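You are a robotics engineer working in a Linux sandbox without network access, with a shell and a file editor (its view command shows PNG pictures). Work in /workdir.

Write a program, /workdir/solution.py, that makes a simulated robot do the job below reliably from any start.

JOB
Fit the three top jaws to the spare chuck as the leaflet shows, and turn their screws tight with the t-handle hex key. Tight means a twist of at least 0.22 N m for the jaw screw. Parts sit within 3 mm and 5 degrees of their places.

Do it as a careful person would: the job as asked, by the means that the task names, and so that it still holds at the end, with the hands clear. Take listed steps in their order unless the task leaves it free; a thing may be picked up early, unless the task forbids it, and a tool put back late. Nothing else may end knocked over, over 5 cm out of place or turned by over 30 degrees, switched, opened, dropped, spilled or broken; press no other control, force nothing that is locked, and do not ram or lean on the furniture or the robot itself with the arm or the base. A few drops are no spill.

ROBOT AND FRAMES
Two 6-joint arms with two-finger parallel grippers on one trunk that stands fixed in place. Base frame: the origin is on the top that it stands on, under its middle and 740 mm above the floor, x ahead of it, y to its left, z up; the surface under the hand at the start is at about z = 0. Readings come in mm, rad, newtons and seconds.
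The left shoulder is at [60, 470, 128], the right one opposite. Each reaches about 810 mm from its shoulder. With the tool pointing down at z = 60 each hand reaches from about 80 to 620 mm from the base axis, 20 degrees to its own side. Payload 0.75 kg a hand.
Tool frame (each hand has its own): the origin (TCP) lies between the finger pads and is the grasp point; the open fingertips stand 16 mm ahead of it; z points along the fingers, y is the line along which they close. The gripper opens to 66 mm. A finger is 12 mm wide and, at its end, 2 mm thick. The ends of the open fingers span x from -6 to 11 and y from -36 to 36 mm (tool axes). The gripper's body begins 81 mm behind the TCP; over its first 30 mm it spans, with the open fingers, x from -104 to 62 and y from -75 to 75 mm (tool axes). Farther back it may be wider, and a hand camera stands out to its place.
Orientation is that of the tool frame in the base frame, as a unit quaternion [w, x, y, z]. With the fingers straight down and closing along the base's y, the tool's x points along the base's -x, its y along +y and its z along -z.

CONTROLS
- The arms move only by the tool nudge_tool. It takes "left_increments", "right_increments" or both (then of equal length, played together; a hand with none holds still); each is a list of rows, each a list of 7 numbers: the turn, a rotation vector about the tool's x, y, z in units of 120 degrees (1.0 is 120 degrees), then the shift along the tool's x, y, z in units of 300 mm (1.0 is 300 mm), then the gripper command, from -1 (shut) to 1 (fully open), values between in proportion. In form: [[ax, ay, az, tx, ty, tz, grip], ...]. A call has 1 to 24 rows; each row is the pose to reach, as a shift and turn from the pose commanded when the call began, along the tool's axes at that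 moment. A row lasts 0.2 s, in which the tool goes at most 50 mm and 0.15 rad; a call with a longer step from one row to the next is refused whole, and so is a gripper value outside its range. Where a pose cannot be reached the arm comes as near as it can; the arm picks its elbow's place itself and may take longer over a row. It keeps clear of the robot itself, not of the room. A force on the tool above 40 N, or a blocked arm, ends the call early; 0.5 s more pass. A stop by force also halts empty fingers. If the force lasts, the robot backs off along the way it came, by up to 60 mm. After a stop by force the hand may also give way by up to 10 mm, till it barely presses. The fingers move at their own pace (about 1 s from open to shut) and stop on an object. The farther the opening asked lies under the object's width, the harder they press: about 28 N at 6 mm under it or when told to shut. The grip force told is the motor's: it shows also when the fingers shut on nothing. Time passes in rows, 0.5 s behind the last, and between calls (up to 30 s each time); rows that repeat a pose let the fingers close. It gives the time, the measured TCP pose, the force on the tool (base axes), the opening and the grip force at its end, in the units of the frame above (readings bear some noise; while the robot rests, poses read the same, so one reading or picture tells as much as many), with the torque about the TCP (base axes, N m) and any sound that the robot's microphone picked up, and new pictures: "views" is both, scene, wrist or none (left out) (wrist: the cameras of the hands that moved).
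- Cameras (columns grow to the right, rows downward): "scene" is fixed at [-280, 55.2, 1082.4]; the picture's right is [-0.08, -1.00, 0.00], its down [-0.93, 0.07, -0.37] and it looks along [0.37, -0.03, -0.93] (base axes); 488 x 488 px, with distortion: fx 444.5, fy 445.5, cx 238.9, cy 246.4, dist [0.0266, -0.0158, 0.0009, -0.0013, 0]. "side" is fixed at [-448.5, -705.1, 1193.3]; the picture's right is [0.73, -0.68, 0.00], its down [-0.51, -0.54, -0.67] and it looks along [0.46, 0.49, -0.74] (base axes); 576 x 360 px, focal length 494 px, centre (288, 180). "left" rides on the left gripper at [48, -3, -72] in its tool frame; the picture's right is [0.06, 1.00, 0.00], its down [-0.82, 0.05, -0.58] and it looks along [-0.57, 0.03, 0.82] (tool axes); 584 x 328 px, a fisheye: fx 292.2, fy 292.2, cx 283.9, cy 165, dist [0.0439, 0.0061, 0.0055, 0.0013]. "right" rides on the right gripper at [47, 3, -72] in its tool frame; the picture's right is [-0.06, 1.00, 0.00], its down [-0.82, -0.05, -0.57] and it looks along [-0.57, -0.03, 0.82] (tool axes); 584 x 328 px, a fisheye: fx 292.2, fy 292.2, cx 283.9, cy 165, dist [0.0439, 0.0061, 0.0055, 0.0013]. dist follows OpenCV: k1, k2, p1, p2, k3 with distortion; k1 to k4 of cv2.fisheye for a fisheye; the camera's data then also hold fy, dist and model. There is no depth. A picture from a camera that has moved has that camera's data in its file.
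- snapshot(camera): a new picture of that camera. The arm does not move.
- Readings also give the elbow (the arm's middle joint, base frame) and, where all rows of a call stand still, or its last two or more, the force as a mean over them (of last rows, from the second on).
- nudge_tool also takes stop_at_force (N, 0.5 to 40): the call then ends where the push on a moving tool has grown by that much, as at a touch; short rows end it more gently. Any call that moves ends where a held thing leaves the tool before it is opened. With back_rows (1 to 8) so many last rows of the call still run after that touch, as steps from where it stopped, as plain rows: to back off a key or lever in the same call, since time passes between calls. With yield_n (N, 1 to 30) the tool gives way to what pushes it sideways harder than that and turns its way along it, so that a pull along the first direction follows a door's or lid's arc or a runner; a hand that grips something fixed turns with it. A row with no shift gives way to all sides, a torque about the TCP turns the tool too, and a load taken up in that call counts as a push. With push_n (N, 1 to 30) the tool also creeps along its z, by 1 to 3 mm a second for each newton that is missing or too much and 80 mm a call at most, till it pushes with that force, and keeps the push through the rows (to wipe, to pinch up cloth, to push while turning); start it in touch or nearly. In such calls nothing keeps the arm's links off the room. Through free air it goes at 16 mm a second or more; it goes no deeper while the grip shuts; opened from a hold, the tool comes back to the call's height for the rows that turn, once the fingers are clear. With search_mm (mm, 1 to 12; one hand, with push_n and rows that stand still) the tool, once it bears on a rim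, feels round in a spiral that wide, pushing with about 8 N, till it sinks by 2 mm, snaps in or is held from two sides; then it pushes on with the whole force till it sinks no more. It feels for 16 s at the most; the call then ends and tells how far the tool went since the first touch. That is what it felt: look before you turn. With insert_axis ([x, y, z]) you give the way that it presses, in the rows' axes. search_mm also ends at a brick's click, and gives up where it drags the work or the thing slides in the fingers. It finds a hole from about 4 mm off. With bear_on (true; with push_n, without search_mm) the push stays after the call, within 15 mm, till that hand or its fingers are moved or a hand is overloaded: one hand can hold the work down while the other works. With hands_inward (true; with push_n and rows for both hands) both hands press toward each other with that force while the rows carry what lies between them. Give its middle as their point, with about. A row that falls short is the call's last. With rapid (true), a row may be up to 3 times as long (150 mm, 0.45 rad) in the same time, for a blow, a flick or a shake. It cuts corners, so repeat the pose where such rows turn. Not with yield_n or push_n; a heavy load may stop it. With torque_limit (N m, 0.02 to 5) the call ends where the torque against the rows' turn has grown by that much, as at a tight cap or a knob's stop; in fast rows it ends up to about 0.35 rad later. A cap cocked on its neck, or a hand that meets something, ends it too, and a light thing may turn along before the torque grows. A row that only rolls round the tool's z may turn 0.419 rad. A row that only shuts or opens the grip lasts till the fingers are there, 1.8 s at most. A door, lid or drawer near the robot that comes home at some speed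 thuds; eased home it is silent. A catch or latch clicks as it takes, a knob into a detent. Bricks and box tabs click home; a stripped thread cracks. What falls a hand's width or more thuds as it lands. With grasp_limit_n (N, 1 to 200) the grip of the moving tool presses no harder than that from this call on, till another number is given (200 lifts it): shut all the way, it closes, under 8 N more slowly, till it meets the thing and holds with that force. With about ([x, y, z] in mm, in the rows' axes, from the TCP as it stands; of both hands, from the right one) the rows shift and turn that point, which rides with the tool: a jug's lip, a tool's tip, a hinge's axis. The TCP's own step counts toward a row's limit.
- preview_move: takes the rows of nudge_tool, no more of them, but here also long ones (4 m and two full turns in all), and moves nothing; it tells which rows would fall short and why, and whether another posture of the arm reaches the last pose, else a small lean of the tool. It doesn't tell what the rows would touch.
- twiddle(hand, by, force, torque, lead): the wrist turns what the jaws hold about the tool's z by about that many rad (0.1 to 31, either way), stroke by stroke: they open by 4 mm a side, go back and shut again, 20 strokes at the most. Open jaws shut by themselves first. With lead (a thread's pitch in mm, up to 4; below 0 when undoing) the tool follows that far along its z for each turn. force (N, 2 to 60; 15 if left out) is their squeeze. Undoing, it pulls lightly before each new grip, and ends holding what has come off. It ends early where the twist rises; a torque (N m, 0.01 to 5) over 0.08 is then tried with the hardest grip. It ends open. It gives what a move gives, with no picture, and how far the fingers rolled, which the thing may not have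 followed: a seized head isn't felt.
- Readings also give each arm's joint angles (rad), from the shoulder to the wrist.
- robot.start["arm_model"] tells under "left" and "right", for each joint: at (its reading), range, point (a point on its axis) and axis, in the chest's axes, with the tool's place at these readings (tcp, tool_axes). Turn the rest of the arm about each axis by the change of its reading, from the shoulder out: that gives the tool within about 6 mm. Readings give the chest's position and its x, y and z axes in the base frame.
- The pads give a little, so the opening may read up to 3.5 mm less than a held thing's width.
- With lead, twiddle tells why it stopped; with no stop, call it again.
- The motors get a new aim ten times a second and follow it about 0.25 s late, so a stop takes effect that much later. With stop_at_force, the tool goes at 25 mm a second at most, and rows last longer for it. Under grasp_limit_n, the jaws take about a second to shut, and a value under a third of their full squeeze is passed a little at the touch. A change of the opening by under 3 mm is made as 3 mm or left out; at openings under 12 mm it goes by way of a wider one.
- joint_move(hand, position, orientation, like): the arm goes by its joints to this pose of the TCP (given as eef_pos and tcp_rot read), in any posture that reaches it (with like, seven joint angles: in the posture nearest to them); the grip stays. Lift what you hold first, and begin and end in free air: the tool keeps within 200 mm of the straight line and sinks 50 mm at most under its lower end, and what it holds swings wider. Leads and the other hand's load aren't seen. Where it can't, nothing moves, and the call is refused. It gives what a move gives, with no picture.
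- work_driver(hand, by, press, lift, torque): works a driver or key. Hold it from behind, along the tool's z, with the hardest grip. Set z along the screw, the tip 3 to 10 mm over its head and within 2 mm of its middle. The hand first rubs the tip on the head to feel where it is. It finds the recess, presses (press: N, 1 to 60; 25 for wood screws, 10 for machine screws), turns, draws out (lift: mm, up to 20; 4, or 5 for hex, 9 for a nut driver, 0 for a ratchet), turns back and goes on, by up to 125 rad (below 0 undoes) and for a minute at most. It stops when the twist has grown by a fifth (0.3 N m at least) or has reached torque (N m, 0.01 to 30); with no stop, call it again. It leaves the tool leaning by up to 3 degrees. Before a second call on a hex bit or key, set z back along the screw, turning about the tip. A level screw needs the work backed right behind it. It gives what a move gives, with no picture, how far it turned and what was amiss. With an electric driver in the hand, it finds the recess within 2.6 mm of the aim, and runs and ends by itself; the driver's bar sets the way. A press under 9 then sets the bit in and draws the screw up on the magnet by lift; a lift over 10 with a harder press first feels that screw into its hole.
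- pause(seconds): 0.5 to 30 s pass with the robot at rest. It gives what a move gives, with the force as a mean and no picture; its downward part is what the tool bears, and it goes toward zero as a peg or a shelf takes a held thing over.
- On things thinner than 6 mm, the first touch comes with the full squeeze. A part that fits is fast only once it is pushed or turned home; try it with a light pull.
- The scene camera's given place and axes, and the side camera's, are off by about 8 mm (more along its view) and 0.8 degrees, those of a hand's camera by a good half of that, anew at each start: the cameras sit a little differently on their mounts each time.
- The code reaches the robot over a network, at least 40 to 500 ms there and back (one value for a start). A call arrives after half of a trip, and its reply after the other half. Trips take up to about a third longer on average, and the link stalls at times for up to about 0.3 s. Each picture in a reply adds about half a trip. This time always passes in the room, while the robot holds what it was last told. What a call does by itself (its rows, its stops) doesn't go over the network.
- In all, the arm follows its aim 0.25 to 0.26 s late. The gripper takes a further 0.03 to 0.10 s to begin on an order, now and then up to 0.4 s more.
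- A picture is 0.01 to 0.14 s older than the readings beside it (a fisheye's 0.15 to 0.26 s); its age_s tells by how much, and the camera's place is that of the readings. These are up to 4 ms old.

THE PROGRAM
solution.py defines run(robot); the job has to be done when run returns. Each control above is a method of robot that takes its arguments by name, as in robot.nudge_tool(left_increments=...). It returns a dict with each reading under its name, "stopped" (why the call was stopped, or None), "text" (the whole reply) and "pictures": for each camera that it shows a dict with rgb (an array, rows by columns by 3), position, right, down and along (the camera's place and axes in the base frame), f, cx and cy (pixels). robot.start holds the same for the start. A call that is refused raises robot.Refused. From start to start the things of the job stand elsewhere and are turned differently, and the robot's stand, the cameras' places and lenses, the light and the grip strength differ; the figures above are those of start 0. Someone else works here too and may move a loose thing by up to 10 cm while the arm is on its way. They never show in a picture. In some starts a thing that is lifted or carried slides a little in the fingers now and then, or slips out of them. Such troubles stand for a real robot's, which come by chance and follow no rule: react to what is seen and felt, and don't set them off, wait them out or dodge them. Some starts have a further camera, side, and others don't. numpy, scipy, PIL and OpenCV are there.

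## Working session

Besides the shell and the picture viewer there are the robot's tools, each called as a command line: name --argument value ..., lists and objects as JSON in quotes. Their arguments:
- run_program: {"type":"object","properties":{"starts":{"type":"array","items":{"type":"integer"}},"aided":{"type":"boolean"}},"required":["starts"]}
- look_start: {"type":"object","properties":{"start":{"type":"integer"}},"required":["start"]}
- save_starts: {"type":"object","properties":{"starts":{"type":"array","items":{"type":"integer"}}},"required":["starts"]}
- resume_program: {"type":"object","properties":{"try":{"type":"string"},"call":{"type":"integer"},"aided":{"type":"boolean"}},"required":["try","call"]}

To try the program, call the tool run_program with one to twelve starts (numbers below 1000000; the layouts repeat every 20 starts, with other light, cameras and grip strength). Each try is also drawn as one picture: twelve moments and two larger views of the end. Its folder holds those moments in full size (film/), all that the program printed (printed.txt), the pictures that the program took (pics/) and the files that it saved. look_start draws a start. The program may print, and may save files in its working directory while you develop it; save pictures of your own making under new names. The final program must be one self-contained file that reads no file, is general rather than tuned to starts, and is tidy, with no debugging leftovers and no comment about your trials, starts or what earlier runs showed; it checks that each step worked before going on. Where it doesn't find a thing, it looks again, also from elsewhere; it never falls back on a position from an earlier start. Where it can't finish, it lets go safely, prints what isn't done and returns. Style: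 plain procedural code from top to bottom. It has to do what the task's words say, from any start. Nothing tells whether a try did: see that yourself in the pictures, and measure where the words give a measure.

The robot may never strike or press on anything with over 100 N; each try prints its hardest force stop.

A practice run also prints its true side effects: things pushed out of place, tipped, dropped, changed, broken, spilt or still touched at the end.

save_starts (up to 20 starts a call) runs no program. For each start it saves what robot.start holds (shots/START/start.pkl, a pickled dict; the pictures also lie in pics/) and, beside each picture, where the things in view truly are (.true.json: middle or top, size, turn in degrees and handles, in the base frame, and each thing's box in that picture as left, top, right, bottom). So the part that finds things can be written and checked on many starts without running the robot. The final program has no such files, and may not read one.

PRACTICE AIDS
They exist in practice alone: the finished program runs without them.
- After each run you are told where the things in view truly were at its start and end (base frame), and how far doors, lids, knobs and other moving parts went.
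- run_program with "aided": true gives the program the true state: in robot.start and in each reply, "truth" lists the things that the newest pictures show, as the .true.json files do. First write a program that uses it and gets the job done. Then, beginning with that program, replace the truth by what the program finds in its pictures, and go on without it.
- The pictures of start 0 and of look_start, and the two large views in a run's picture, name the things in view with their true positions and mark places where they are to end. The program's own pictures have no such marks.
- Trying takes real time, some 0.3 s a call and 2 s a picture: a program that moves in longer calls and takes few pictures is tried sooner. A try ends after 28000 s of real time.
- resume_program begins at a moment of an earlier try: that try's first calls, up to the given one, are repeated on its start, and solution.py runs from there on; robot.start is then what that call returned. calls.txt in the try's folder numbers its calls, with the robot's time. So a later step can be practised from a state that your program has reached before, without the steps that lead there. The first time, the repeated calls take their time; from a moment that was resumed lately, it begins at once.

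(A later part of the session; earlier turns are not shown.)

```bash
cd /workdir && cat src/3_vision.py src/4_arms.py
```

```text
# ------------------------------------------------------------------ pictures
# A view is a hand camera's picture together with the arm's state when it was taken.

def project(view, P):
    """Pixels of points that are given in the fisheye camera's frame."""
    k = view["dist"]
    r = np.hypot(P[..., 0], P[..., 1]) + 1e-9
    a = np.arctan2(r, P[..., 2])
    b = a * a
    s = a * (1 + b * (k[0] + b * (k[1] + b * (k[2] + b * k[3])))) / r
    return np.stack([view["f"] * P[..., 0] * s + view["cx"], view["fy"] * P[..., 1] * s + view["cy"]], -1)


def rays(view, pixels):
    """Unit rays through the pixels, in the camera's frame."""
    K = np.array([[view["f"], 0, view["cx"]], [0, view["fy"], view["cy"]], [0, 0, 1.0]])
    xy = cv2.fisheye.undistortPoints(np.asarray(pixels, float).reshape(-1, 1, 2), K, np.asarray(view["dist"], float))
    return unit(np.column_stack([xy.reshape(-1, 2), np.ones(len(xy))]))


def sample(image, pixels):
    xy = np.asarray(pixels, np.float32)
    out = cv2.remap(image, xy.reshape(len(xy), -1, 2), None, cv2.INTER_LINEAR, borderMode=cv2.BORDER_REPLICATE)
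    return out.reshape(xy.shape[:-1] + image.shape[2:])


def in_sight(view, P):
    """Which points of the camera's frame show in the picture, clear of the fingers and what they hold."""
    rows, columns = view["rgb"].shape[:2]
    uv = project(view, P)
    ok = (P[:, 2] > 5) & (uv > 3).all(1) & (uv < [columns - 4, rows - 4]).all(1)
    ok[ok] = ~hidden(P[ok], np.zeros(3), view["blocked"], 0.6)
    return ok


def behind(view, things):
    """The view, with what lies behind these (model, pose) pairs left out."""
    solids = [s @ inv(inv(view["camera"]) @ T) for model, T in things for s in model["solids"]]
    return dict(view, blocked=view["blocked"] + solids)


def visible_edges(view, model, T):
    """Point, pixel and normal of the edge samples that show. T: the model in the camera's frame."""
    eye = inv(T)[:3, 3]
    e = np.vstack([model["edges"], *[outline(cloud, eye) for cloud in model["rounds"]]])
    P = apply(T, e[:, :3])
    uv = project(view, P)
    along = project(view, P + 0.2 * e[:, 3:] @ T[:3, :3].T) - uv
    i = np.flatnonzero(in_sight(view, P) & (np.linalg.norm(along, axis=1) * P[:, 2] > 0.05 * view["f"]))
    i = i[~hidden(e[i, :3], eye, model["solids"])]
    return e[i, :3], uv[i], unit(along[i]) @ [[0, 1], [-1, 0]]


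def find_steps(view, uv, normal, reach):
    """The offset along each normal to the likeliest step in colour, and how clear that step is."""
    s = np.arange(-np.ceil(reach) - 1, np.ceil(reach) + 1.1, 0.5)
    tangent = normal @ [[0, 1], [-1, 0]]
    grid = (uv[:, None, None] + s[None, :, None, None] * normal[:, None, None]
            + np.arange(-2, 3)[None, None, :, None] * tangent[:, None, None])
    profile = sample(view["smooth"], grid).mean(2)
    slope = np.linalg.norm(profile[:, 2:] - profile[:, :-2], axis=2)
    left, mid, right = slope[:, :-2], slope[:, 1:-1], slope[:, 2:]
    clear = np.clip(mid / (7 + 0.07 * np.linalg.norm(profile[:, 2:-2], axis=2)), 0, 4)
    score = np.where((mid >= left) & (mid > right), np.sqrt(clear), 0) * np.exp(-(s[2:-2] / reach) ** 2)
    r, k = np.arange(len(uv)), score.argmax(1)
    bend = np.minimum(left[r, k] - 2 * mid[r, k] + right[r, k], -1e-6)
    offset = s[2:-2][k] + 0.25 * np.clip((left[r, k] - right[r, k]) / bend, -1, 1)
    return offset, np.where(score[r, k] > 0, np.clip(clear[r, k] - 0.25, 0, 1), 0)


def crowded(uv, normal):
    """Which samples have another edge running close beside them."""
    d = uv[None] - uv[:, None]
    across = np.abs((d * normal[:, None]).sum(2))
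    near = ((d * d).sum(2) < 36) & (across > 0.7) & (across < 3)
    return (near & (np.abs(normal @ normal.T) > 0.9)).any(1)


def fit(view, model, T, prior, spread, reaches=(5, 4, 3, 2, 2)):
    """Draws the model's edges onto the picture's. Poses are in the camera's frame.

    spread: how far the model may lie from the prior, in degrees and mm of its own axes.
    Gives the pose, the share of the visible edges that were found, and the pose's information matrix.
    """
    pull = np.diag(1 / np.r_[np.radians(spread[:3]), spread[3:]] ** 2)
    nudges = [exp(d) for d in np.eye(6) * 1e-4]
    for reach in reaches:
        P, uv, normal = visible_edges(view, model, T)
        if len(P) < 12:
            return T, 0.0, pull
        offset, clear = find_steps(view, uv, normal, reach)
        weight = clear * np.where(crowded(uv, normal), 0.2, 1)
        target = uv + offset[:, None] * normal
        for _ in range(3):
            now = project(view, apply(T, P))
            error = ((target - now) * normal).sum(1)
            J = np.column_stack([((project(view, apply(T @ d, P)) - now) * normal).sum(1) / 1e-4 for d in nudges])
            w = weight / (1 + (error / (0.3 * reach)) ** 2) ** 2
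            H = J.T @ (w[:, None] * J) + pull
            T = T @ exp(np.linalg.solve(H, J.T @ (w * error) + pull @ log(inv(T) @ prior)))
    return T, float(np.sum(np.minimum(2 * clear, 1) * (np.abs(error) < 1.0)) / (len(P) + 5)), H


def edge_maps(image, border):
    """How clear an edge is at each pixel, for eight directions of its normal."""
    image = cv2.GaussianBlur(image, (0, 0), 0.8)
    gx, gy = cv2.Sobel(image, -1, 1, 0, scale=0.125), cv2.Sobel(image, -1, 0, 1, scale=0.125)
    floor = 4 + 0.03 * np.linalg.norm(image, axis=2)
    xx, xy, yy = (gx * gx).sum(2), (gx * gy).sum(2), (gy * gy).sum(2)
    total = xx + yy + 1e-6
    maps = []
    for a in np.arange(8) * np.pi / 8:
        c, s = np.cos(a), np.sin(a)
        part = ((xx * c * c + 2 * xy * c * s + yy * s * s) / total) ** 3
        maps.append(cv2.GaussianBlur((part * total / (total + floor ** 2)).astype(np.float32), (0, 0), 1.0))
    return np.pad(maps, ((0, 0), (border, border), (border, border)))


def direction_index(normal):
    return np.round(np.arctan2(normal[:, 1], normal[:, 0]) * 8 / np.pi).astype(int) % 8


def slide(view, model, poses, pixels):
    """Of the poses, each slid over the picture by up to so many pixels, the ones that lie best on edges."""
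    if "maps" not in view:
        view["maps"] = edge_maps(view["smooth"], 64)
    found = []
    for T in poses:
        P, uv, normal = visible_edges(view, model, T)
        if len(P) < 12:
            continue
        total = sum(view["maps"][d, v - pixels:v + pixels + 1, u - pixels:u + pixels + 1]
                    for d, (u, v) in zip(direction_index(normal), np.round(uv).astype(int) + 64)) / (len(P) + 10)
        v, u = np.unravel_index(total.argmax(), total.shape)
        a, b = rays(view, [uv.mean(0), uv.mean(0) + [u - pixels, v - pixels]])
        distance = np.linalg.norm(apply(T, P).mean(0))
        found.append((total[v, u], frame(p=(b - a) * distance) @ T))
    return [T for _, T in sorted(found, key=lambda item: -item[0])[:2]]


def locate(view, model, guess, spread, pixels=0, variants=(np.eye(4),)):
    """Finds a model near a guess of its pose in the base frame. Gives what fit gives, in the base frame."""
    prior = inv(view["camera"]) @ guess
    starts = [prior @ V for V in variants]
    if pixels:
        starts = slide(view, model, starts, pixels)
    fits = [fit(view, model, T, prior @ turn("z", yaw_of(inv(prior) @ T) if spread[2] > 45 else 0), spread)
            for T in starts or [prior]]
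    T, share, H = max(fits, key=lambda item: item[1])
    return view["camera"] @ T, share, H


def find_rings(view, z, radius, count, cell=1.0):
    """The places on the level z that look most like a circle of this radius."""
    eye = view["camera"][:3, 3]
    reach = 1.5 * (eye[2] - z)
    cell = max(cell, reach / 300)
    x, y = np.meshgrid(np.arange(-reach, reach, cell) + eye[0], np.arange(-reach, reach, cell) + eye[1])
    P = apply(inv(view["camera"]), np.stack([x, y, np.full_like(x, z)], -1))
    coarse = P[::3, ::3]
    seen = in_sight(view, coarse.reshape(-1, 3)).reshape(coarse.shape[:2]).astype(np.uint8)
    seen = cv2.resize(cv2.erode(seen, np.ones((3, 3))), x.shape[::-1], interpolation=cv2.INTER_NEAREST)
    border = int(radius / cell) + 2
    maps = edge_maps(sample(view["smooth"], project(view, P)), border) * np.pad(seen, border)
    points = ring(radius / cell, 0, 32)[:, :2]
    total = sum(maps[d, v:v + len(x), u:u + len(x)]
                for d, (u, v) in zip(direction_index(points), np.round(points).astype(int) + border)) / 32
    total = total.astype(np.float32)
    peaks = np.argwhere((total == cv2.dilate(total, np.ones((2 * border + 1,) * 2))) & (total > 0.1))
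    return [np.array([x[v, u], y[v, u], z]) for v, u in sorted(peaks, key=lambda p: -total[p[0], p[1]])[:count]]


def colours(view, T, points):
    """The colours at points of a thing whose pose is T."""
    return sample(view["smooth"], project(view, apply(inv(view["camera"]) @ T, points))) + 1


# ------------------------------------------------------------------ arms
# The joints sag and stick, so each is commanded beyond its goal by a lead. Their readings are off by
# constant offsets, which are found from pictures of the chuck.

SHOULDER = {"left": np.array([60.0, 470, 128]), "right": np.array([60.0, -470, 128])}
UPPER_ARM, FOREARM, HAND = np.hypot(300, 59.55), 300.0, 199.8
CRANK = np.degrees(np.arctan2(59.55, 300))
JOINT_LOW = np.array([-170, -100, CRANK + 12, -170, 15, -170])
JOINT_HIGH = np.array([170, 67, 172, 170, 122, 170])
ARMS = {}


def forward(hand, q):
    """The tool's pose at these joint angles (degrees)."""
    return (shift(*SHOULDER[hand]) @ turn("z", q[0]) @ turn("y", q[1]) @ shift(59.55, 0, 300) @ turn("y", q[2])
            @ shift(z=FOREARM) @ turn("z", q[3]) @ turn("y", q[4]) @ turn("z", q[5]) @ shift(z=HAND))


def joints(hand, T):
    w = T[:3, 3] - T[:3, 2] * HAND - SHOULDER[hand]
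    bend = np.arccos(np.clip((w @ w - UPPER_ARM ** 2 - FOREARM ** 2) / (2 * UPPER_ARM * FOREARM), -1, 1))
    pitch = (np.arctan2(np.hypot(w[0], w[1]), w[2])
             - np.arctan2(FOREARM * np.sin(bend), UPPER_ARM + FOREARM * np.cos(bend)))
    q = np.degrees([np.arctan2(w[1], w[0]), pitch, bend]) + [0, -CRANK, CRANK]
    M = (turn("z", q[0]) @ turn("y", q[1] + q[2])).T @ T
    wrist = [np.arctan2(M[1, 2], M[0, 2]), np.arccos(np.clip(M[2, 2], -1, 1)), np.arctan2(M[2, 1], -M[2, 0])]
    return np.r_[q, np.degrees(wrist)]


def reachable(hand, T):
    q = joints(hand, T) - ARMS[hand]["offset"]
    return bool((q > JOINT_LOW).all() and (q < JOINT_HIGH).all())


def bend(hand, T):
    """How far the elbow is bent in this pose."""
    return joints(hand, T)[2] - CRANK


def within_reach(hand, T):
    """The pose, leaned toward the shoulder if the arm would have to be straight for it."""
    axis = unit(np.cross(T[:3, 3] - SHOULDER[hand], [0, 0, 1]))
    for degrees in range(20):
        leaned = frame(Rotation.from_rotvec(axis * np.radians(degrees)).as_matrix() @ T[:3, :3], T[:3, 3])
        if bend(hand, leaned) > 22:
            return leaned
    return T


def pose(hand):
    """Where the tool truly is."""
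    return forward(hand, ARMS[hand]["q"] + ARMS[hand]["offset"])


def note(reply):
    for hand, arm in ARMS.items():
        w, *xyz = reply[hand + "_tcp_rot"]
        arm["q"] = joints(hand, frame(Rotation.from_quat([*xyz, w]).as_matrix(), reply[hand + "_eef_pos"]))
        arm["width"] = reply[hand + "_width"]
    return reply


def start_arms(robot):
    for hand in SHOULDER:
        ARMS[hand] = {"offset": np.zeros(6), "bias": np.zeros(6), "side": np.zeros(6), "opening": 66.0,
                      "mount": None, "held": None, "load": None, "sure": False}
    note(robot.start)
    for hand, arm in ARMS.items():
        arm["aim"] = forward(hand, arm["q"])


def lead(q, side):
    """How far a command has to lie from the joints' angles to move each to the given side (-1 to 1)."""
    upper, fore, roll, bend = np.radians([q[1] + CRANK, q[1] + q[2], q[3], q[4]])
    out = UPPER_ARM * np.sin(upper) + FOREARM * np.sin(fore)
    sag = np.array([0, 0.0034 * (72 - out), -0.33, 0.4 * np.sin(fore) * np.sin(bend) * np.sin(roll),
                    -0.3 * (np.cos(fore) * np.sin(bend) + np.sin(fore) * np.cos(bend) * np.cos(roll)), 0])
    return sag + side * np.array([0.13, 0.38 + 0.0014 * out, 0.32, 0.14, 0.19, 0.15])


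def rows(hand, poses):
    """The poses as rows. Their turns run on from row to row, also beyond half a circle."""
    out, spin = [], np.zeros(3)
    for T in poses:
        v = log(inv(ARMS[hand]["aim"]) @ T)
        spin = min(v[:3], v[:3] - 2 * np.pi * unit(v[:3]), key=lambda r: np.linalg.norm(r - spin))
        out.append([float(x) for x in (*spin / np.radians(120), *v[3:] / 300, ARMS[hand]["opening"] / 33 - 1)])
    return out


def send(robot, hand, aims, **options):
    """Plays commanded poses, with rows put in between where a step is long."""
    arm, steps = ARMS[hand], [ARMS[hand]["aim"]]
    for T in aims:
        last = steps[-1]
        v = log(inv(last) @ T)
        count = int(max(np.linalg.norm(v[:3]) / 0.14, np.linalg.norm(v[3:]) / 45)) + 1
        steps += [last @ exp(v * (k + 1) / count) for k in range(count)]
    for k in range(1, len(steps), 24):
        part = steps[k:k + 24]
        reply = note(robot.nudge_tool(**{hand + "_increments": rows(hand, part)}, **options))
        arm["aim"] = part[-1]
        if reply["stopped"] or "push_n" in options or "out of reach" in reply["text"]:
            arm.update(aim=forward(hand, arm["q"]), sure=False)
            break
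    if arm["held"] and arm["width"] < 4:
        arm["held"] = None
        raise Slipped
    return reply


def renew_aim(robot, hand):
    """Rows count from the commanded pose, which is known only roughly after a stop or a push. This sets it anew."""
    arm = ARMS[hand]
    aim = forward(hand, arm["q"] + lead(arm["q"], 0))
    x, y, z, w = Rotation.from_matrix(aim[:3, :3]).as_quat()
    try:
        note(robot.joint_move(hand=hand, position=aim[:3, 3].tolist(), orientation=[float(v) for v in (w, x, y, z)]))
    except robot.Refused:
        return
    arm.update(aim=aim, sure=True, bias=np.zeros(6), side=np.zeros(6))


def follow(robot, hand, path, free=True, **options):
    """Leads the arm through true joint angles. In free air it learns from how far it ends off."""
    arm, aims = ARMS[hand], []
    last = arm["q"]
    for q in np.array(path) - arm["offset"]:
        arm["side"] = np.clip(arm["side"] + np.clip((q - last) / 0.08, -2, 2), -1, 1)
        if not aims:
            aims.append(forward(hand, last + arm["bias"] + lead(last, arm["side"])))
        aims.append(forward(hand, q + arm["bias"] + lead(q, arm["side"])))
        last = q
    reply = send(robot, hand, aims, **options)
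    if free and not reply["stopped"]:
        arm["bias"] += 0.35 * np.clip(last - arm["q"], -2, 2)
    return reply


def swing(robot, hand, T):
    """A long move through free air, straight in the joints."""
    a, b = joints(hand, pose(hand)), joints(hand, T)
    count = int(np.max(np.abs(b - a) / [4, 4, 4, 6, 6, 7])) + 2
    return follow(robot, hand, [a + (b - a) * s for s in np.r_[np.arange(1, count) / (count - 0.5), 1]])


def glide(robot, hand, T, step=8.0, **options):
    """A straight move of so many mm a row."""
    start = pose(hand)
    v = log(inv(start) @ T)
    count = int(max(np.linalg.norm(v[3:]), np.linalg.norm(v[:3]) * 200) / step) + 1
    return follow(robot, hand, [joints(hand, start @ exp(v * (k + 1) / count)) for k in range(count)], **options)


def settle(robot, hand, T, tolerance=1.0, point=(0, 0, 14), tries=6):
    """Glides again and again till a point of the tool is near enough to where the pose T puts it."""
    for _ in range(tries):
        miss = apply(pose(hand), point) - apply(T, point)
        if np.linalg.norm(miss) < tolerance and np.linalg.norm(log(inv(pose(hand)) @ T)[:3]) < 0.02:
            return True
        glide(robot, hand, T)
    return np.linalg.norm(apply(pose(hand), point) - apply(T, point)) < tolerance


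def roll(robot, hand, degrees, step=8, drift=(0, 0, 0), **options):
    """Turns the tool about its z by so many degrees a row, while it drifts along the base's axes."""
    start, count = ARMS[hand]["aim"], int(abs(degrees) / step) + 1
    return send(robot, hand, [shift(*np.multiply(drift, s)) @ start @ turn("z", degrees * s)
                              for s in np.arange(1, count + 1) / count], **options)


def set_fingers(robot, hand, opening):
    ARMS[hand].update(opening=float(opening), held=None)
    send(robot, hand, [ARMS[hand]["aim"]] * 2)
    return ARMS[hand]["width"]


def look(robot, hand):
    arm = ARMS[hand]
    note(robot.pause(seconds=0.5))
    view = dict(robot.snapshot(camera=hand)["pictures"][hand], hand=hand, q=arm["q"], width=arm["width"], blocked=[])
    view["smooth"] = cv2.GaussianBlur(view["rgb"].astype(np.float32), (0, 0), 0.6)
    if arm["mount"] is not None:
        view["tool"] = pose(hand)
        view["camera"] = view["tool"] @ arm["mount"]
        view["blocked"] = placed(finger_shape(arm["width"]), inv(arm["mount"]))["solids"]
    return view
```

```bash
cd /workdir && cat src/5_survey.py src/6_handling.py
```

```text
# ------------------------------------------------------------------ finding things

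REST = {"left": shift(200, 300, 230) @ turn("z", 120) @ down(), "right": shift(200, -330, 230) @ turn("z", -120) @ down()}
ON_TABLE = (0.6, 0.6, 180, 40, 40, 3)


def hover(x, y, z, heading, tilt=0):
    return shift(x, y, z) @ turn("z", heading) @ down(tilt)


def clear_leaflet(robot):
    """Takes both hands up and back from where they start, then to their own sides."""
    for hand, side in (("right", -1), ("left", 1)):
        T = pose(hand)
        glide(robot, hand, shift(-20, 30 * side, max(0, 290 - T[2, 3])) @ T, step=20)
        glide(robot, hand, shift(min(0, 220 - pose(hand)[0, 3]), 40 * side, 0) @ pose(hand), step=30)
        swing(robot, hand, REST[hand])
        renew_aim(robot, hand)


def calibrate_mount(robot, hand):
    """Finds how the camera sits on the hand from the outline of the fingers."""
    for attempt in range(4):
        views = []
        for opening in (26, 66):
            set_fingers(robot, hand, opening)
            views.append(look(robot, hand))
        view = views[-1]
        axes = Rotation.from_matrix(np.column_stack([view["right"], view["down"], view["along"]])).as_matrix()
        told = inv(frame(axes, view["position"])) @ forward(hand, view["q"])
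        outlines = [shape([], [finger_shape(v["width"])["edges"]]) for v in views]
        T = slide(view, outlines[-1], [told @ shift(z=z) for z in range(-12, 13, 3)], 32)[0]
        shares = []
        for k in (1, 0, 1, 0):
            T, share, _ = fit(views[k], outlines[k], T, told, (0.3, 0.3, 0.3, 6, 6, 6))
            shares.append(share)
        if min(shares[2:]) > 0.8:
            ARMS[hand]["mount"] = inv(T)
            return
        swing(robot, hand, REST[hand] @ shift(-15 * attempt, 0, 20) @ turn("z", 25 * (attempt + 1)))
    raise Failed(f"the {hand} camera does not show its fingers")


def search_chuck(view):
    for centre in find_rings(view, CHUCK_HEIGHT - 8, 81, 3, cell=4):
        T, share, H = locate(view, CHUCK, shift(*centre[:2], CHUCK_HEIGHT), (5, 5, 180, 50, 50, 15), 20,
                             [turn("z", a) @ shift(z=z) for a in range(-60, 60, 5) for z in (-8, 8)])
        T, share, H = locate(view, CHUCK, T, (5, 5, 10, 20, 20, 15))
        if share > 0.6:
            return T, H
    return None


def calibrate_arms(robot):
    """Looks at the chuck from several sides with each hand. Gives its pose and sets the joints' offsets."""
    sightings = []
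    for hand, side in (("left", 1), ("right", -1)):
        for x, y in ((170, 40), (170, 140), (220, 40), (120, 100), (170, -20)):
            swing(robot, hand, hover(x, y * side, 225, 180 - 25 * side, -5))
            view = look(robot, hand)
            found = search_chuck(view)
            if found:
                break
        else:
            raise Failed("the chuck was not found")
        chuck = found[0]
        sightings.append((hand, view["q"], inv(view["tool"]) @ chuck, found[1]))
        for heading, tilt, back in ((90, 0, 0), (90, 30, -30), (10, 10, 0)):
            T = shift(*chuck[:2, 3], 175) @ turn("z", heading * side) @ shift(-back) @ down(tilt)
            while not reachable(hand, T):
                T = shift(y=10 * side) @ T
            swing(robot, hand, T)
            view = look(robot, hand)
            T, share, H = locate(view, CHUCK, chuck, (3, 3, 5, 20, 20, 15), 40,
                                 [turn("z", a) @ shift(z=z) for a in (-3, 0, 3) for z in (-6, 0, 6)])
            if share > 0.6:
                sightings.append((hand, view["q"], inv(view["tool"]) @ T, H))
        swing(robot, hand, shift(z=50) @ pose(hand))
        swing(robot, hand, REST[hand])

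    def unpack(x):
        return shift(x[0], x[1], CHUCK_HEIGHT) @ turn("z", x[2]), {"left": x[3:9], "right": x[9:]}

    def misfit(x):
        chuck, offsets = unpack(x)
        out = [x[3:] / np.tile([1.0, 0.7, 0.8, 2.0, 2.0, 1.5], 2)]
        for hand, q, seen, H in sightings:
            T = forward(hand, q + offsets[hand]) @ seen
            T = T @ turn("z", 120 * np.round((x[2] - yaw_of(T)) / 120))
            noise = np.linalg.inv(H) + np.diag([0.003] * 3 + [0.6] * 3) ** 2
            out.append(np.linalg.solve(np.linalg.cholesky(noise), log(inv(T) @ chuck)))
        return np.concatenate(out)

    chuck, offsets = unpack(least_squares(misfit, np.r_[chuck[:2, 3], yaw_of(chuck), np.zeros(12)], loss="soft_l1").x)
    for hand, offset in offsets.items():
        ARMS[hand]["offset"] = offset
    return chuck


def find_leaflet(picture):
    """The leaflet's pose in the scene picture: where its front is much whiter than what lies round it."""
    white = cv2.GaussianBlur(picture["rgb"].min(2).astype(np.float32), (0, 0), 1.5)
    camera = inv(frame(np.column_stack([picture["right"], picture["down"], picture["along"]]), picture["position"]))
    places = np.array([(x, y, 0) for x in range(300, 580, 4) for y in range(-220, 221, 5)])
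    found = []
    for yaw in range(-30, 31, 2):
        shades = []
        for out in (-8, 8):
            corners = [(-96.5 + 0.364 * z, side * (210 + out), z)
                       for side, z in ((-1, 250), (-1, -out), (1, -out), (1, 250))]
            border = np.vstack([line(a, b, 16)[:, :3] for a, b in zip(corners, corners[1:])])
            P = apply(camera, places[:, None] + apply(turn("z", yaw), border))
            shades.append(sample(white, P[..., :2] / P[..., 2:] * picture["f"] + [picture["cx"], picture["cy"]]))
        score = np.clip(shades[0] - shades[1], -40, 40).mean(1)
        found.append((score.max(), shift(*places[score.argmax()]) @ turn("z", yaw)))
    return max(found, key=lambda item: item[0])


def is_brass(view, T):
    rgb = colours(view, T, [(x, y, z) for x in (-12, -8, 8, 12) for y in (-3, 3) for z in (3, 10, 17)])
    return np.percentile(rgb[:, 2] / rgb[:, 1], 35) < 0.82 and np.median(rgb[:, 1]) > 35


def search_parts(view, kind, chuck):
    """The nuts or jaws that stand on the table in this view, found by their holes. The clearest come first."""
    model, hole, radius, turns = {"nut": (NUT, (0, 0, 18.3), 4.7, 180), "jaw": (JAW, (15.1, 0, 27.8), 9.2, 360)}[kind]
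    found = []
    for centre in find_rings(view, hole[2], radius, 12):
        if np.abs(centre[:2] - chuck[:2, 3]).max() < 90 or np.linalg.norm(centre - view["camera"][:3, 3]) > 330:
            continue
        T, share, _ = locate(view, model, shift(*centre[:2]), ON_TABLE, 3,
                             [turn("z", a) @ shift(-hole[0]) for a in range(0, turns, 10)])
        shown = in_sight(view, apply(inv(view["camera"]) @ T, model["edges"][:, :3])).mean()
        if share > 0.62 and shown > 0.6 and (kind == "jaw" or is_brass(view, T)):
            found.append((share, level(T)))
    parts = []
    for _, T in sorted(found, key=lambda item: -item[0]):
        if all(apart(T, other) > 18 for other in parts):
            parts.append(T)
    return parts


def search_screws(view, chuck):
    """The screws that stand in the rack, found by their heads."""
    screws = []
    for centre in find_rings(view, 36, 8, 8):
        if np.abs(centre[:2] - chuck[:2, 3]).max() < 90 or np.linalg.norm(centre - view["camera"][:3, 3]) > 300:
            continue
        T, share, _ = locate(view, SCREW_HEAD, shift(*centre - [0, 0, 30]), ON_TABLE, 12)
        if share > 0.68 and all(apart(T, other) > 14 for other in screws):
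            screws.append(level(T))
    return screws


def search_key(view):
    """The key that stands in its holder, found by its red handle: a list of one pose or none."""
    rgb = view["smooth"]
    red = (rgb[..., 0] > 1.9 * rgb[..., 1:].max(2)) & (rgb[..., 0] > 45)
    count, labels, stats, _ = cv2.connectedComponentsWithStats(red.astype(np.uint8))
    for label in 1 + np.argsort(-stats[1:, cv2.CC_STAT_AREA])[:3]:
        pixels = np.argwhere(labels == label)[:, ::-1]
        eye, sight = view["camera"][:3, 3], rays(view, pixels) @ view["camera"][:3, :3].T
        if len(pixels) < 150 or sight[:, 2].max() > -0.3:
            continue
        points = eye + sight * (100 - eye[2]) / sight[:, 2:]
        along = np.linalg.eigh(np.cov(points.T))[1][:, -1]
        guess = shift(*points.mean(0)[:2], 6) @ turn("z", np.degrees(np.arctan2(along[1], along[0])))
        T, share, _ = locate(view, KEY, guess, (0.6, 0.6, 10, 20, 20, 3), 40, [turn("z", a) for a in (-6, 0, 6)])
        if share > 0.55:
            return [level(T)]
    return []


def note_parts(view, world):
    """Brings the lists of loose things up to date with what this view shows."""
    if view["hand"] == "left":
        found = {kind: search_parts(view, kind, world["chuck"]) for kind in ("nut", "jaw")}
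    else:
        found = {"screw": search_screws(view, world["chuck"]), "key": world["key"] or search_key(view)}
    for kind, seen in found.items():
        world[kind] = seen + [T for T in world[kind] if all(apart(T, other) > 18 for other in seen)]


def survey(robot, world, hand, wanted):
    """Looks over the hand's side of the table till as many things of each kind are known as wanted."""
    y0 = world["chuck"][1, 3]
    if hand == "left":
        places = [(150, 280, 10), (170, 240, 170), (150, 330, 90), (90, 210, 110), (220, 350, 80), (150, 180, 10),
                  (220, 170, 80), (160, 370, 170), (220, 440, 80), (170, 380, 10), (170, 140, 170), (80, 290, 110),
                  (110, 120, 60), (170, y0 + 40, 120), (170, y0 - 40, 120)]
    else:
        places = [(x, y0 + y, heading) for x, y, heading in (
            (60, -240, 190), (150, -240, 190), (110, -270, 270), (150, -330, 190), (150, -170, 200), (220, -250, 270))]
    for x, y, heading in places:
        if all(len(world[kind]) >= count for kind, count in wanted.items()):
            break
        ARMS[hand]["opening"] = 66
        if travel(robot, world, hand, hover(x, y, 155 if hand == "left" else 175, heading, -5)):
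            note_parts(look(robot, hand), world)


# ------------------------------------------------------------------ moving among things

# The model of each kind of thing, the fingers' opening on it and the opening with which they come to it.
KINDS = {"nut": (NUT, 11.5, 29), "jaw": (JAW, 29.8, 48), "screw": (SCREW, 15.6, 32), "key": (KEY, 14, 48)}
POST = [drum(56, 0, 45), drum(32, 0, 120)]


def hand_points(opening):
    """Points all over the hand, in the tool's frame."""
    h = opening / 2
    points = [(x, side * y, 13.8 - 53.8 * s) for s in np.linspace(0, 1, 12) for side in (1, -1)
              for x in (8.3 + 10.7 * s, 3.4 - 4.5 * s, -1.5 - 19.8 * s) for y in (h + 4 * s, h + 2 + 23.2 * s)]
    for bounds in (((-29, 29), (-h - 27, h + 27), (-66, -38)), ((-25, 25), (-76, 76), (-105, -66)),
                   ((20, 62), (-12, 12), (-90, -62)), ((-104, -25), (-24, 24), (-145, -85)),
                   ((-35, 35), (-35, 35), (-235, -105))):
        grid = np.meshgrid(*[np.linspace(a, b, int((b - a) / 16) + 2) for a, b in bounds])
        points += list(np.stack(grid, -1).reshape(-1, 3))
    return np.array(points)


def leaflet_solid(world):
    """The leaflet, made larger by what its place may be off."""
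    return hull([(x, y, z) for y in (-230, 230) for x, z in ((-118, 0), (118, 0), (-20, 275), (20, 275))]) @ inv(world["leaflet"])


def furniture(world):
    chuck = inv(shift(*world["chuck"][:2, 3]))
    return POST + [leaflet_solid(world), drum(84, 0, CHUCK_HEIGHT + 3) @ chuck, box(-96, 96, -96, 96, 0, 12) @ chuck]


def parts_around(world, but=None):
    things = [(model, T) for kind, (model, _, _) in KINDS.items() for T in world[kind] if T is not but]
    things += [(JAW, slot["pose"] @ JAW_SEAT) for slot in world["slots"] if slot["jaw"]]
    return [solid @ inv(T) for model, T in things for solid in model["solids"]]


def room(poses, opening, solids):
    """How far the hand keeps from the solids in these poses."""
    points = hand_points(opening)
    return gap(np.vstack([apply(T, points) for T in poses]), solids)


def between(hand, A, B, count):
    a, b = joints(hand, A), joints(hand, B)
    return [forward(hand, a + (b - a) * (k + 1) / count) for k in range(count)]


def allowed(robot, hand, poses):
    """Whether the arm can pass through these poses, clear of the robot itself."""
    if not all(reachable(hand, T) for T in poses):
        return False
    aims = [forward(hand, joints(hand, T) - ARMS[hand]["offset"]) for T in poses]
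    try:
        return "every row is in reach" in robot.preview_move(**{hand + "_increments": rows(hand, aims)})["text"]
    except robot.Refused:
        return False


def route(robot, world, hand, T, then=()):
    """Waypoints up, over and down to T that keep clear of things, or None. then: poses that are to follow."""
    arm = ARMS[hand]
    height = max([210 if arm["held"] is KEY else 175] + [key[2, 3] + 130 for key in world["key"] if key[2, 3] > 50])
    up, over = (within_reach(hand, shift(z=max(0, height - X[2, 3])) @ X) for X in (pose(hand), T))
    if not all(reachable(hand, X) for X in (over, T, *then)):
        return None
    hub = np.r_[0.8 * REST[hand][:2, 3], height + 20]
    for middle in ([], [frame(up[:3, :3], hub), frame(over[:3, :3], hub)]):
        stops = [up, *middle, over]
        path = [X for A, B in zip(stops, stops[1:]) for X in between(hand, A, B, 5)]
        least = min(10, room([up, over], 66, furniture(world)) - 2)
        if room(path, 66, furniture(world)) > max(least, -5) and allowed(robot, hand, [up, *path, T, *then]):
            return stops + [T]
    return None


def travel(robot, world, hand, T):
    stops = route(robot, world, hand, T)
    if stops is None:
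        return False
    if stops[0][2, 3] > pose(hand)[2, 3] + 3:
        glide(robot, hand, stops[0], step=15)
    if not ARMS[hand]["sure"]:
        renew_aim(robot, hand)
    for X in stops[1:-1]:
        swing(robot, hand, X)
    glide(robot, hand, T, step=12)
    return True


def rest(robot, world, hand):
    if apart(pose(hand), REST[hand]) > 30 and not travel(robot, world, hand, REST[hand]):
        raise Failed(f"the {hand} hand finds no way clear of the work")


# ------------------------------------------------------------------ taking hold of things

def choose_grip(robot, world, hand, kind, grips):
    """The loose part and the grip that leave the hand most room. Earlier grips are preferred."""
    options = []
    for T in world[kind]:
        solids = furniture(world) + parts_around(world, but=T)
        for rank, (flip, grip) in enumerate(grips):
            line_in = [T @ flip @ grip @ shift(z=-d) for d in (55, 25, 0)]
            space = room(line_in, KINDS[kind][2], solids)
            if space > 1:
                options.append((min(space, 12) + 0.01 * min(space, 50) - 0.7 * rank, T, flip, grip, line_in))
    for _, T, flip, grip, line_in in sorted(options, key=lambda item: -item[0]):
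        if route(robot, world, hand, line_in[0], line_in[1:]):
            return T, flip, grip
    return None


def load(hand):
    """Where the held thing is."""
    return pose(hand) @ ARMS[hand]["load"]


def see_load(view, spread=(0.7, 15, 0.7, 5, 0.5, 5)):
    """Measures how the held thing lies in the fingers, and adds it to what blocks the view.

    Gives the share of its edges that were found.
    """
    arm = ARMS[view["hand"]]
    pads = np.array([3.4, 0, 10])
    swung = [inv(arm["load"]) @ shift(*pads) @ turn("y", a) @ shift(*-pads) @ arm["load"] @ shift(z=z)
             for a in range(-30, 31, 6) for z in (-3, 0, 3)]
    T, share, _ = locate(view, arm["held"], view["tool"] @ arm["load"], spread)
    if share < 0.7:
        T, share, _ = max((T, share, None), locate(view, arm["held"], view["tool"] @ arm["load"], spread, 20, swung),
                          key=lambda item: item[1])
    if share > 0.5:
        arm["load"] = inv(view["tool"]) @ T
    view["blocked"] = behind(view, [(arm["held"], view["tool"] @ arm["load"])])["blocked"]
    return share


def grasp(robot, hand, kind, T):
    """Shuts the fingers on the thing whose pose is T. Gives whether they stop at its width."""
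    model, width, _ = KINDS[kind]
    ARMS[hand]["load"] = inv(pose(hand)) @ T
    if -3.7 < set_fingers(robot, hand, 0) - width < 1.5:
        ARMS[hand]["held"] = model
    return ARMS[hand]["held"] is not None


def pick(robot, world, hand, kind, grips):
    """Takes a loose nut, jaw or screw and lifts it. Gives the pose that it had, or None."""
    choice = choose_grip(robot, world, hand, kind, grips)
    if choice is None:
        return None
    listed, flip, grip = choice
    model, _, opening = KINDS[kind]
    part = listed @ flip
    ARMS[hand]["opening"] = opening
    travel(robot, world, hand, part @ grip @ shift(z=-55))
    world[kind] = [T for T in world[kind] if T is not listed]
    for distance in (20, 0):
        T, share, _ = locate(look(robot, hand), SCREW_HEAD if kind == "screw" else model, part, ON_TABLE,
                             40 if distance else 12, [turn("z", a) for a in ((0,) if kind == "screw" else (-8, 0, 8))])
        if share < 0.55 or apart(T, part) > 12:
            break
        part = level(T)
        glide(robot, hand, part @ grip @ shift(z=-distance), step=6)
    else:
        settle(robot, hand, part @ grip, tries=4)
        if grasp(robot, hand, kind, part):
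            glide(robot, hand, shift(z=25 if kind == "screw" else 12) @ pose(hand), step=4)
            if see_load(look(robot, hand)) > 0.5:
                return part
            glide(robot, hand, part @ grip, step=4, free=False)
        set_fingers(robot, hand, opening)
    glide(robot, hand, part @ grip @ shift(z=-80))
    note_parts(look(robot, hand), world)
    return None


def lower_into(robot, hand, place, above, needed, overtravel=3):
    """Lowers the held thing onto its place from so high above. Where it is held up, it tries again close by.

    Gives whether it got down to the needed height.
    """
    arm = ARMS[hand]
    for x, y in [(0, 0), (0, 0), *ring(0.9, 0, 4)[:, :2], *ring(1.8, 0, 7)[:, :2]]:
        settle(robot, hand, place @ shift(x, y, above) @ inv(arm["load"]), 0.8, arm["load"][:3, 3], 4)
        before = inv(place) @ load(hand)
        glide(robot, hand, place @ shift(x, y, -overtravel) @ inv(arm["load"]), step=1.5, free=False)
        dp("lower", P(before), P(inv(place) @ load(hand)))
        if (inv(place) @ load(hand))[2, 3] < needed:
            return True
        glide(robot, hand, place @ shift(x, y, above + 3) @ inv(arm["load"]), step=2)
        see_load(look(robot, hand))
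    return False
```

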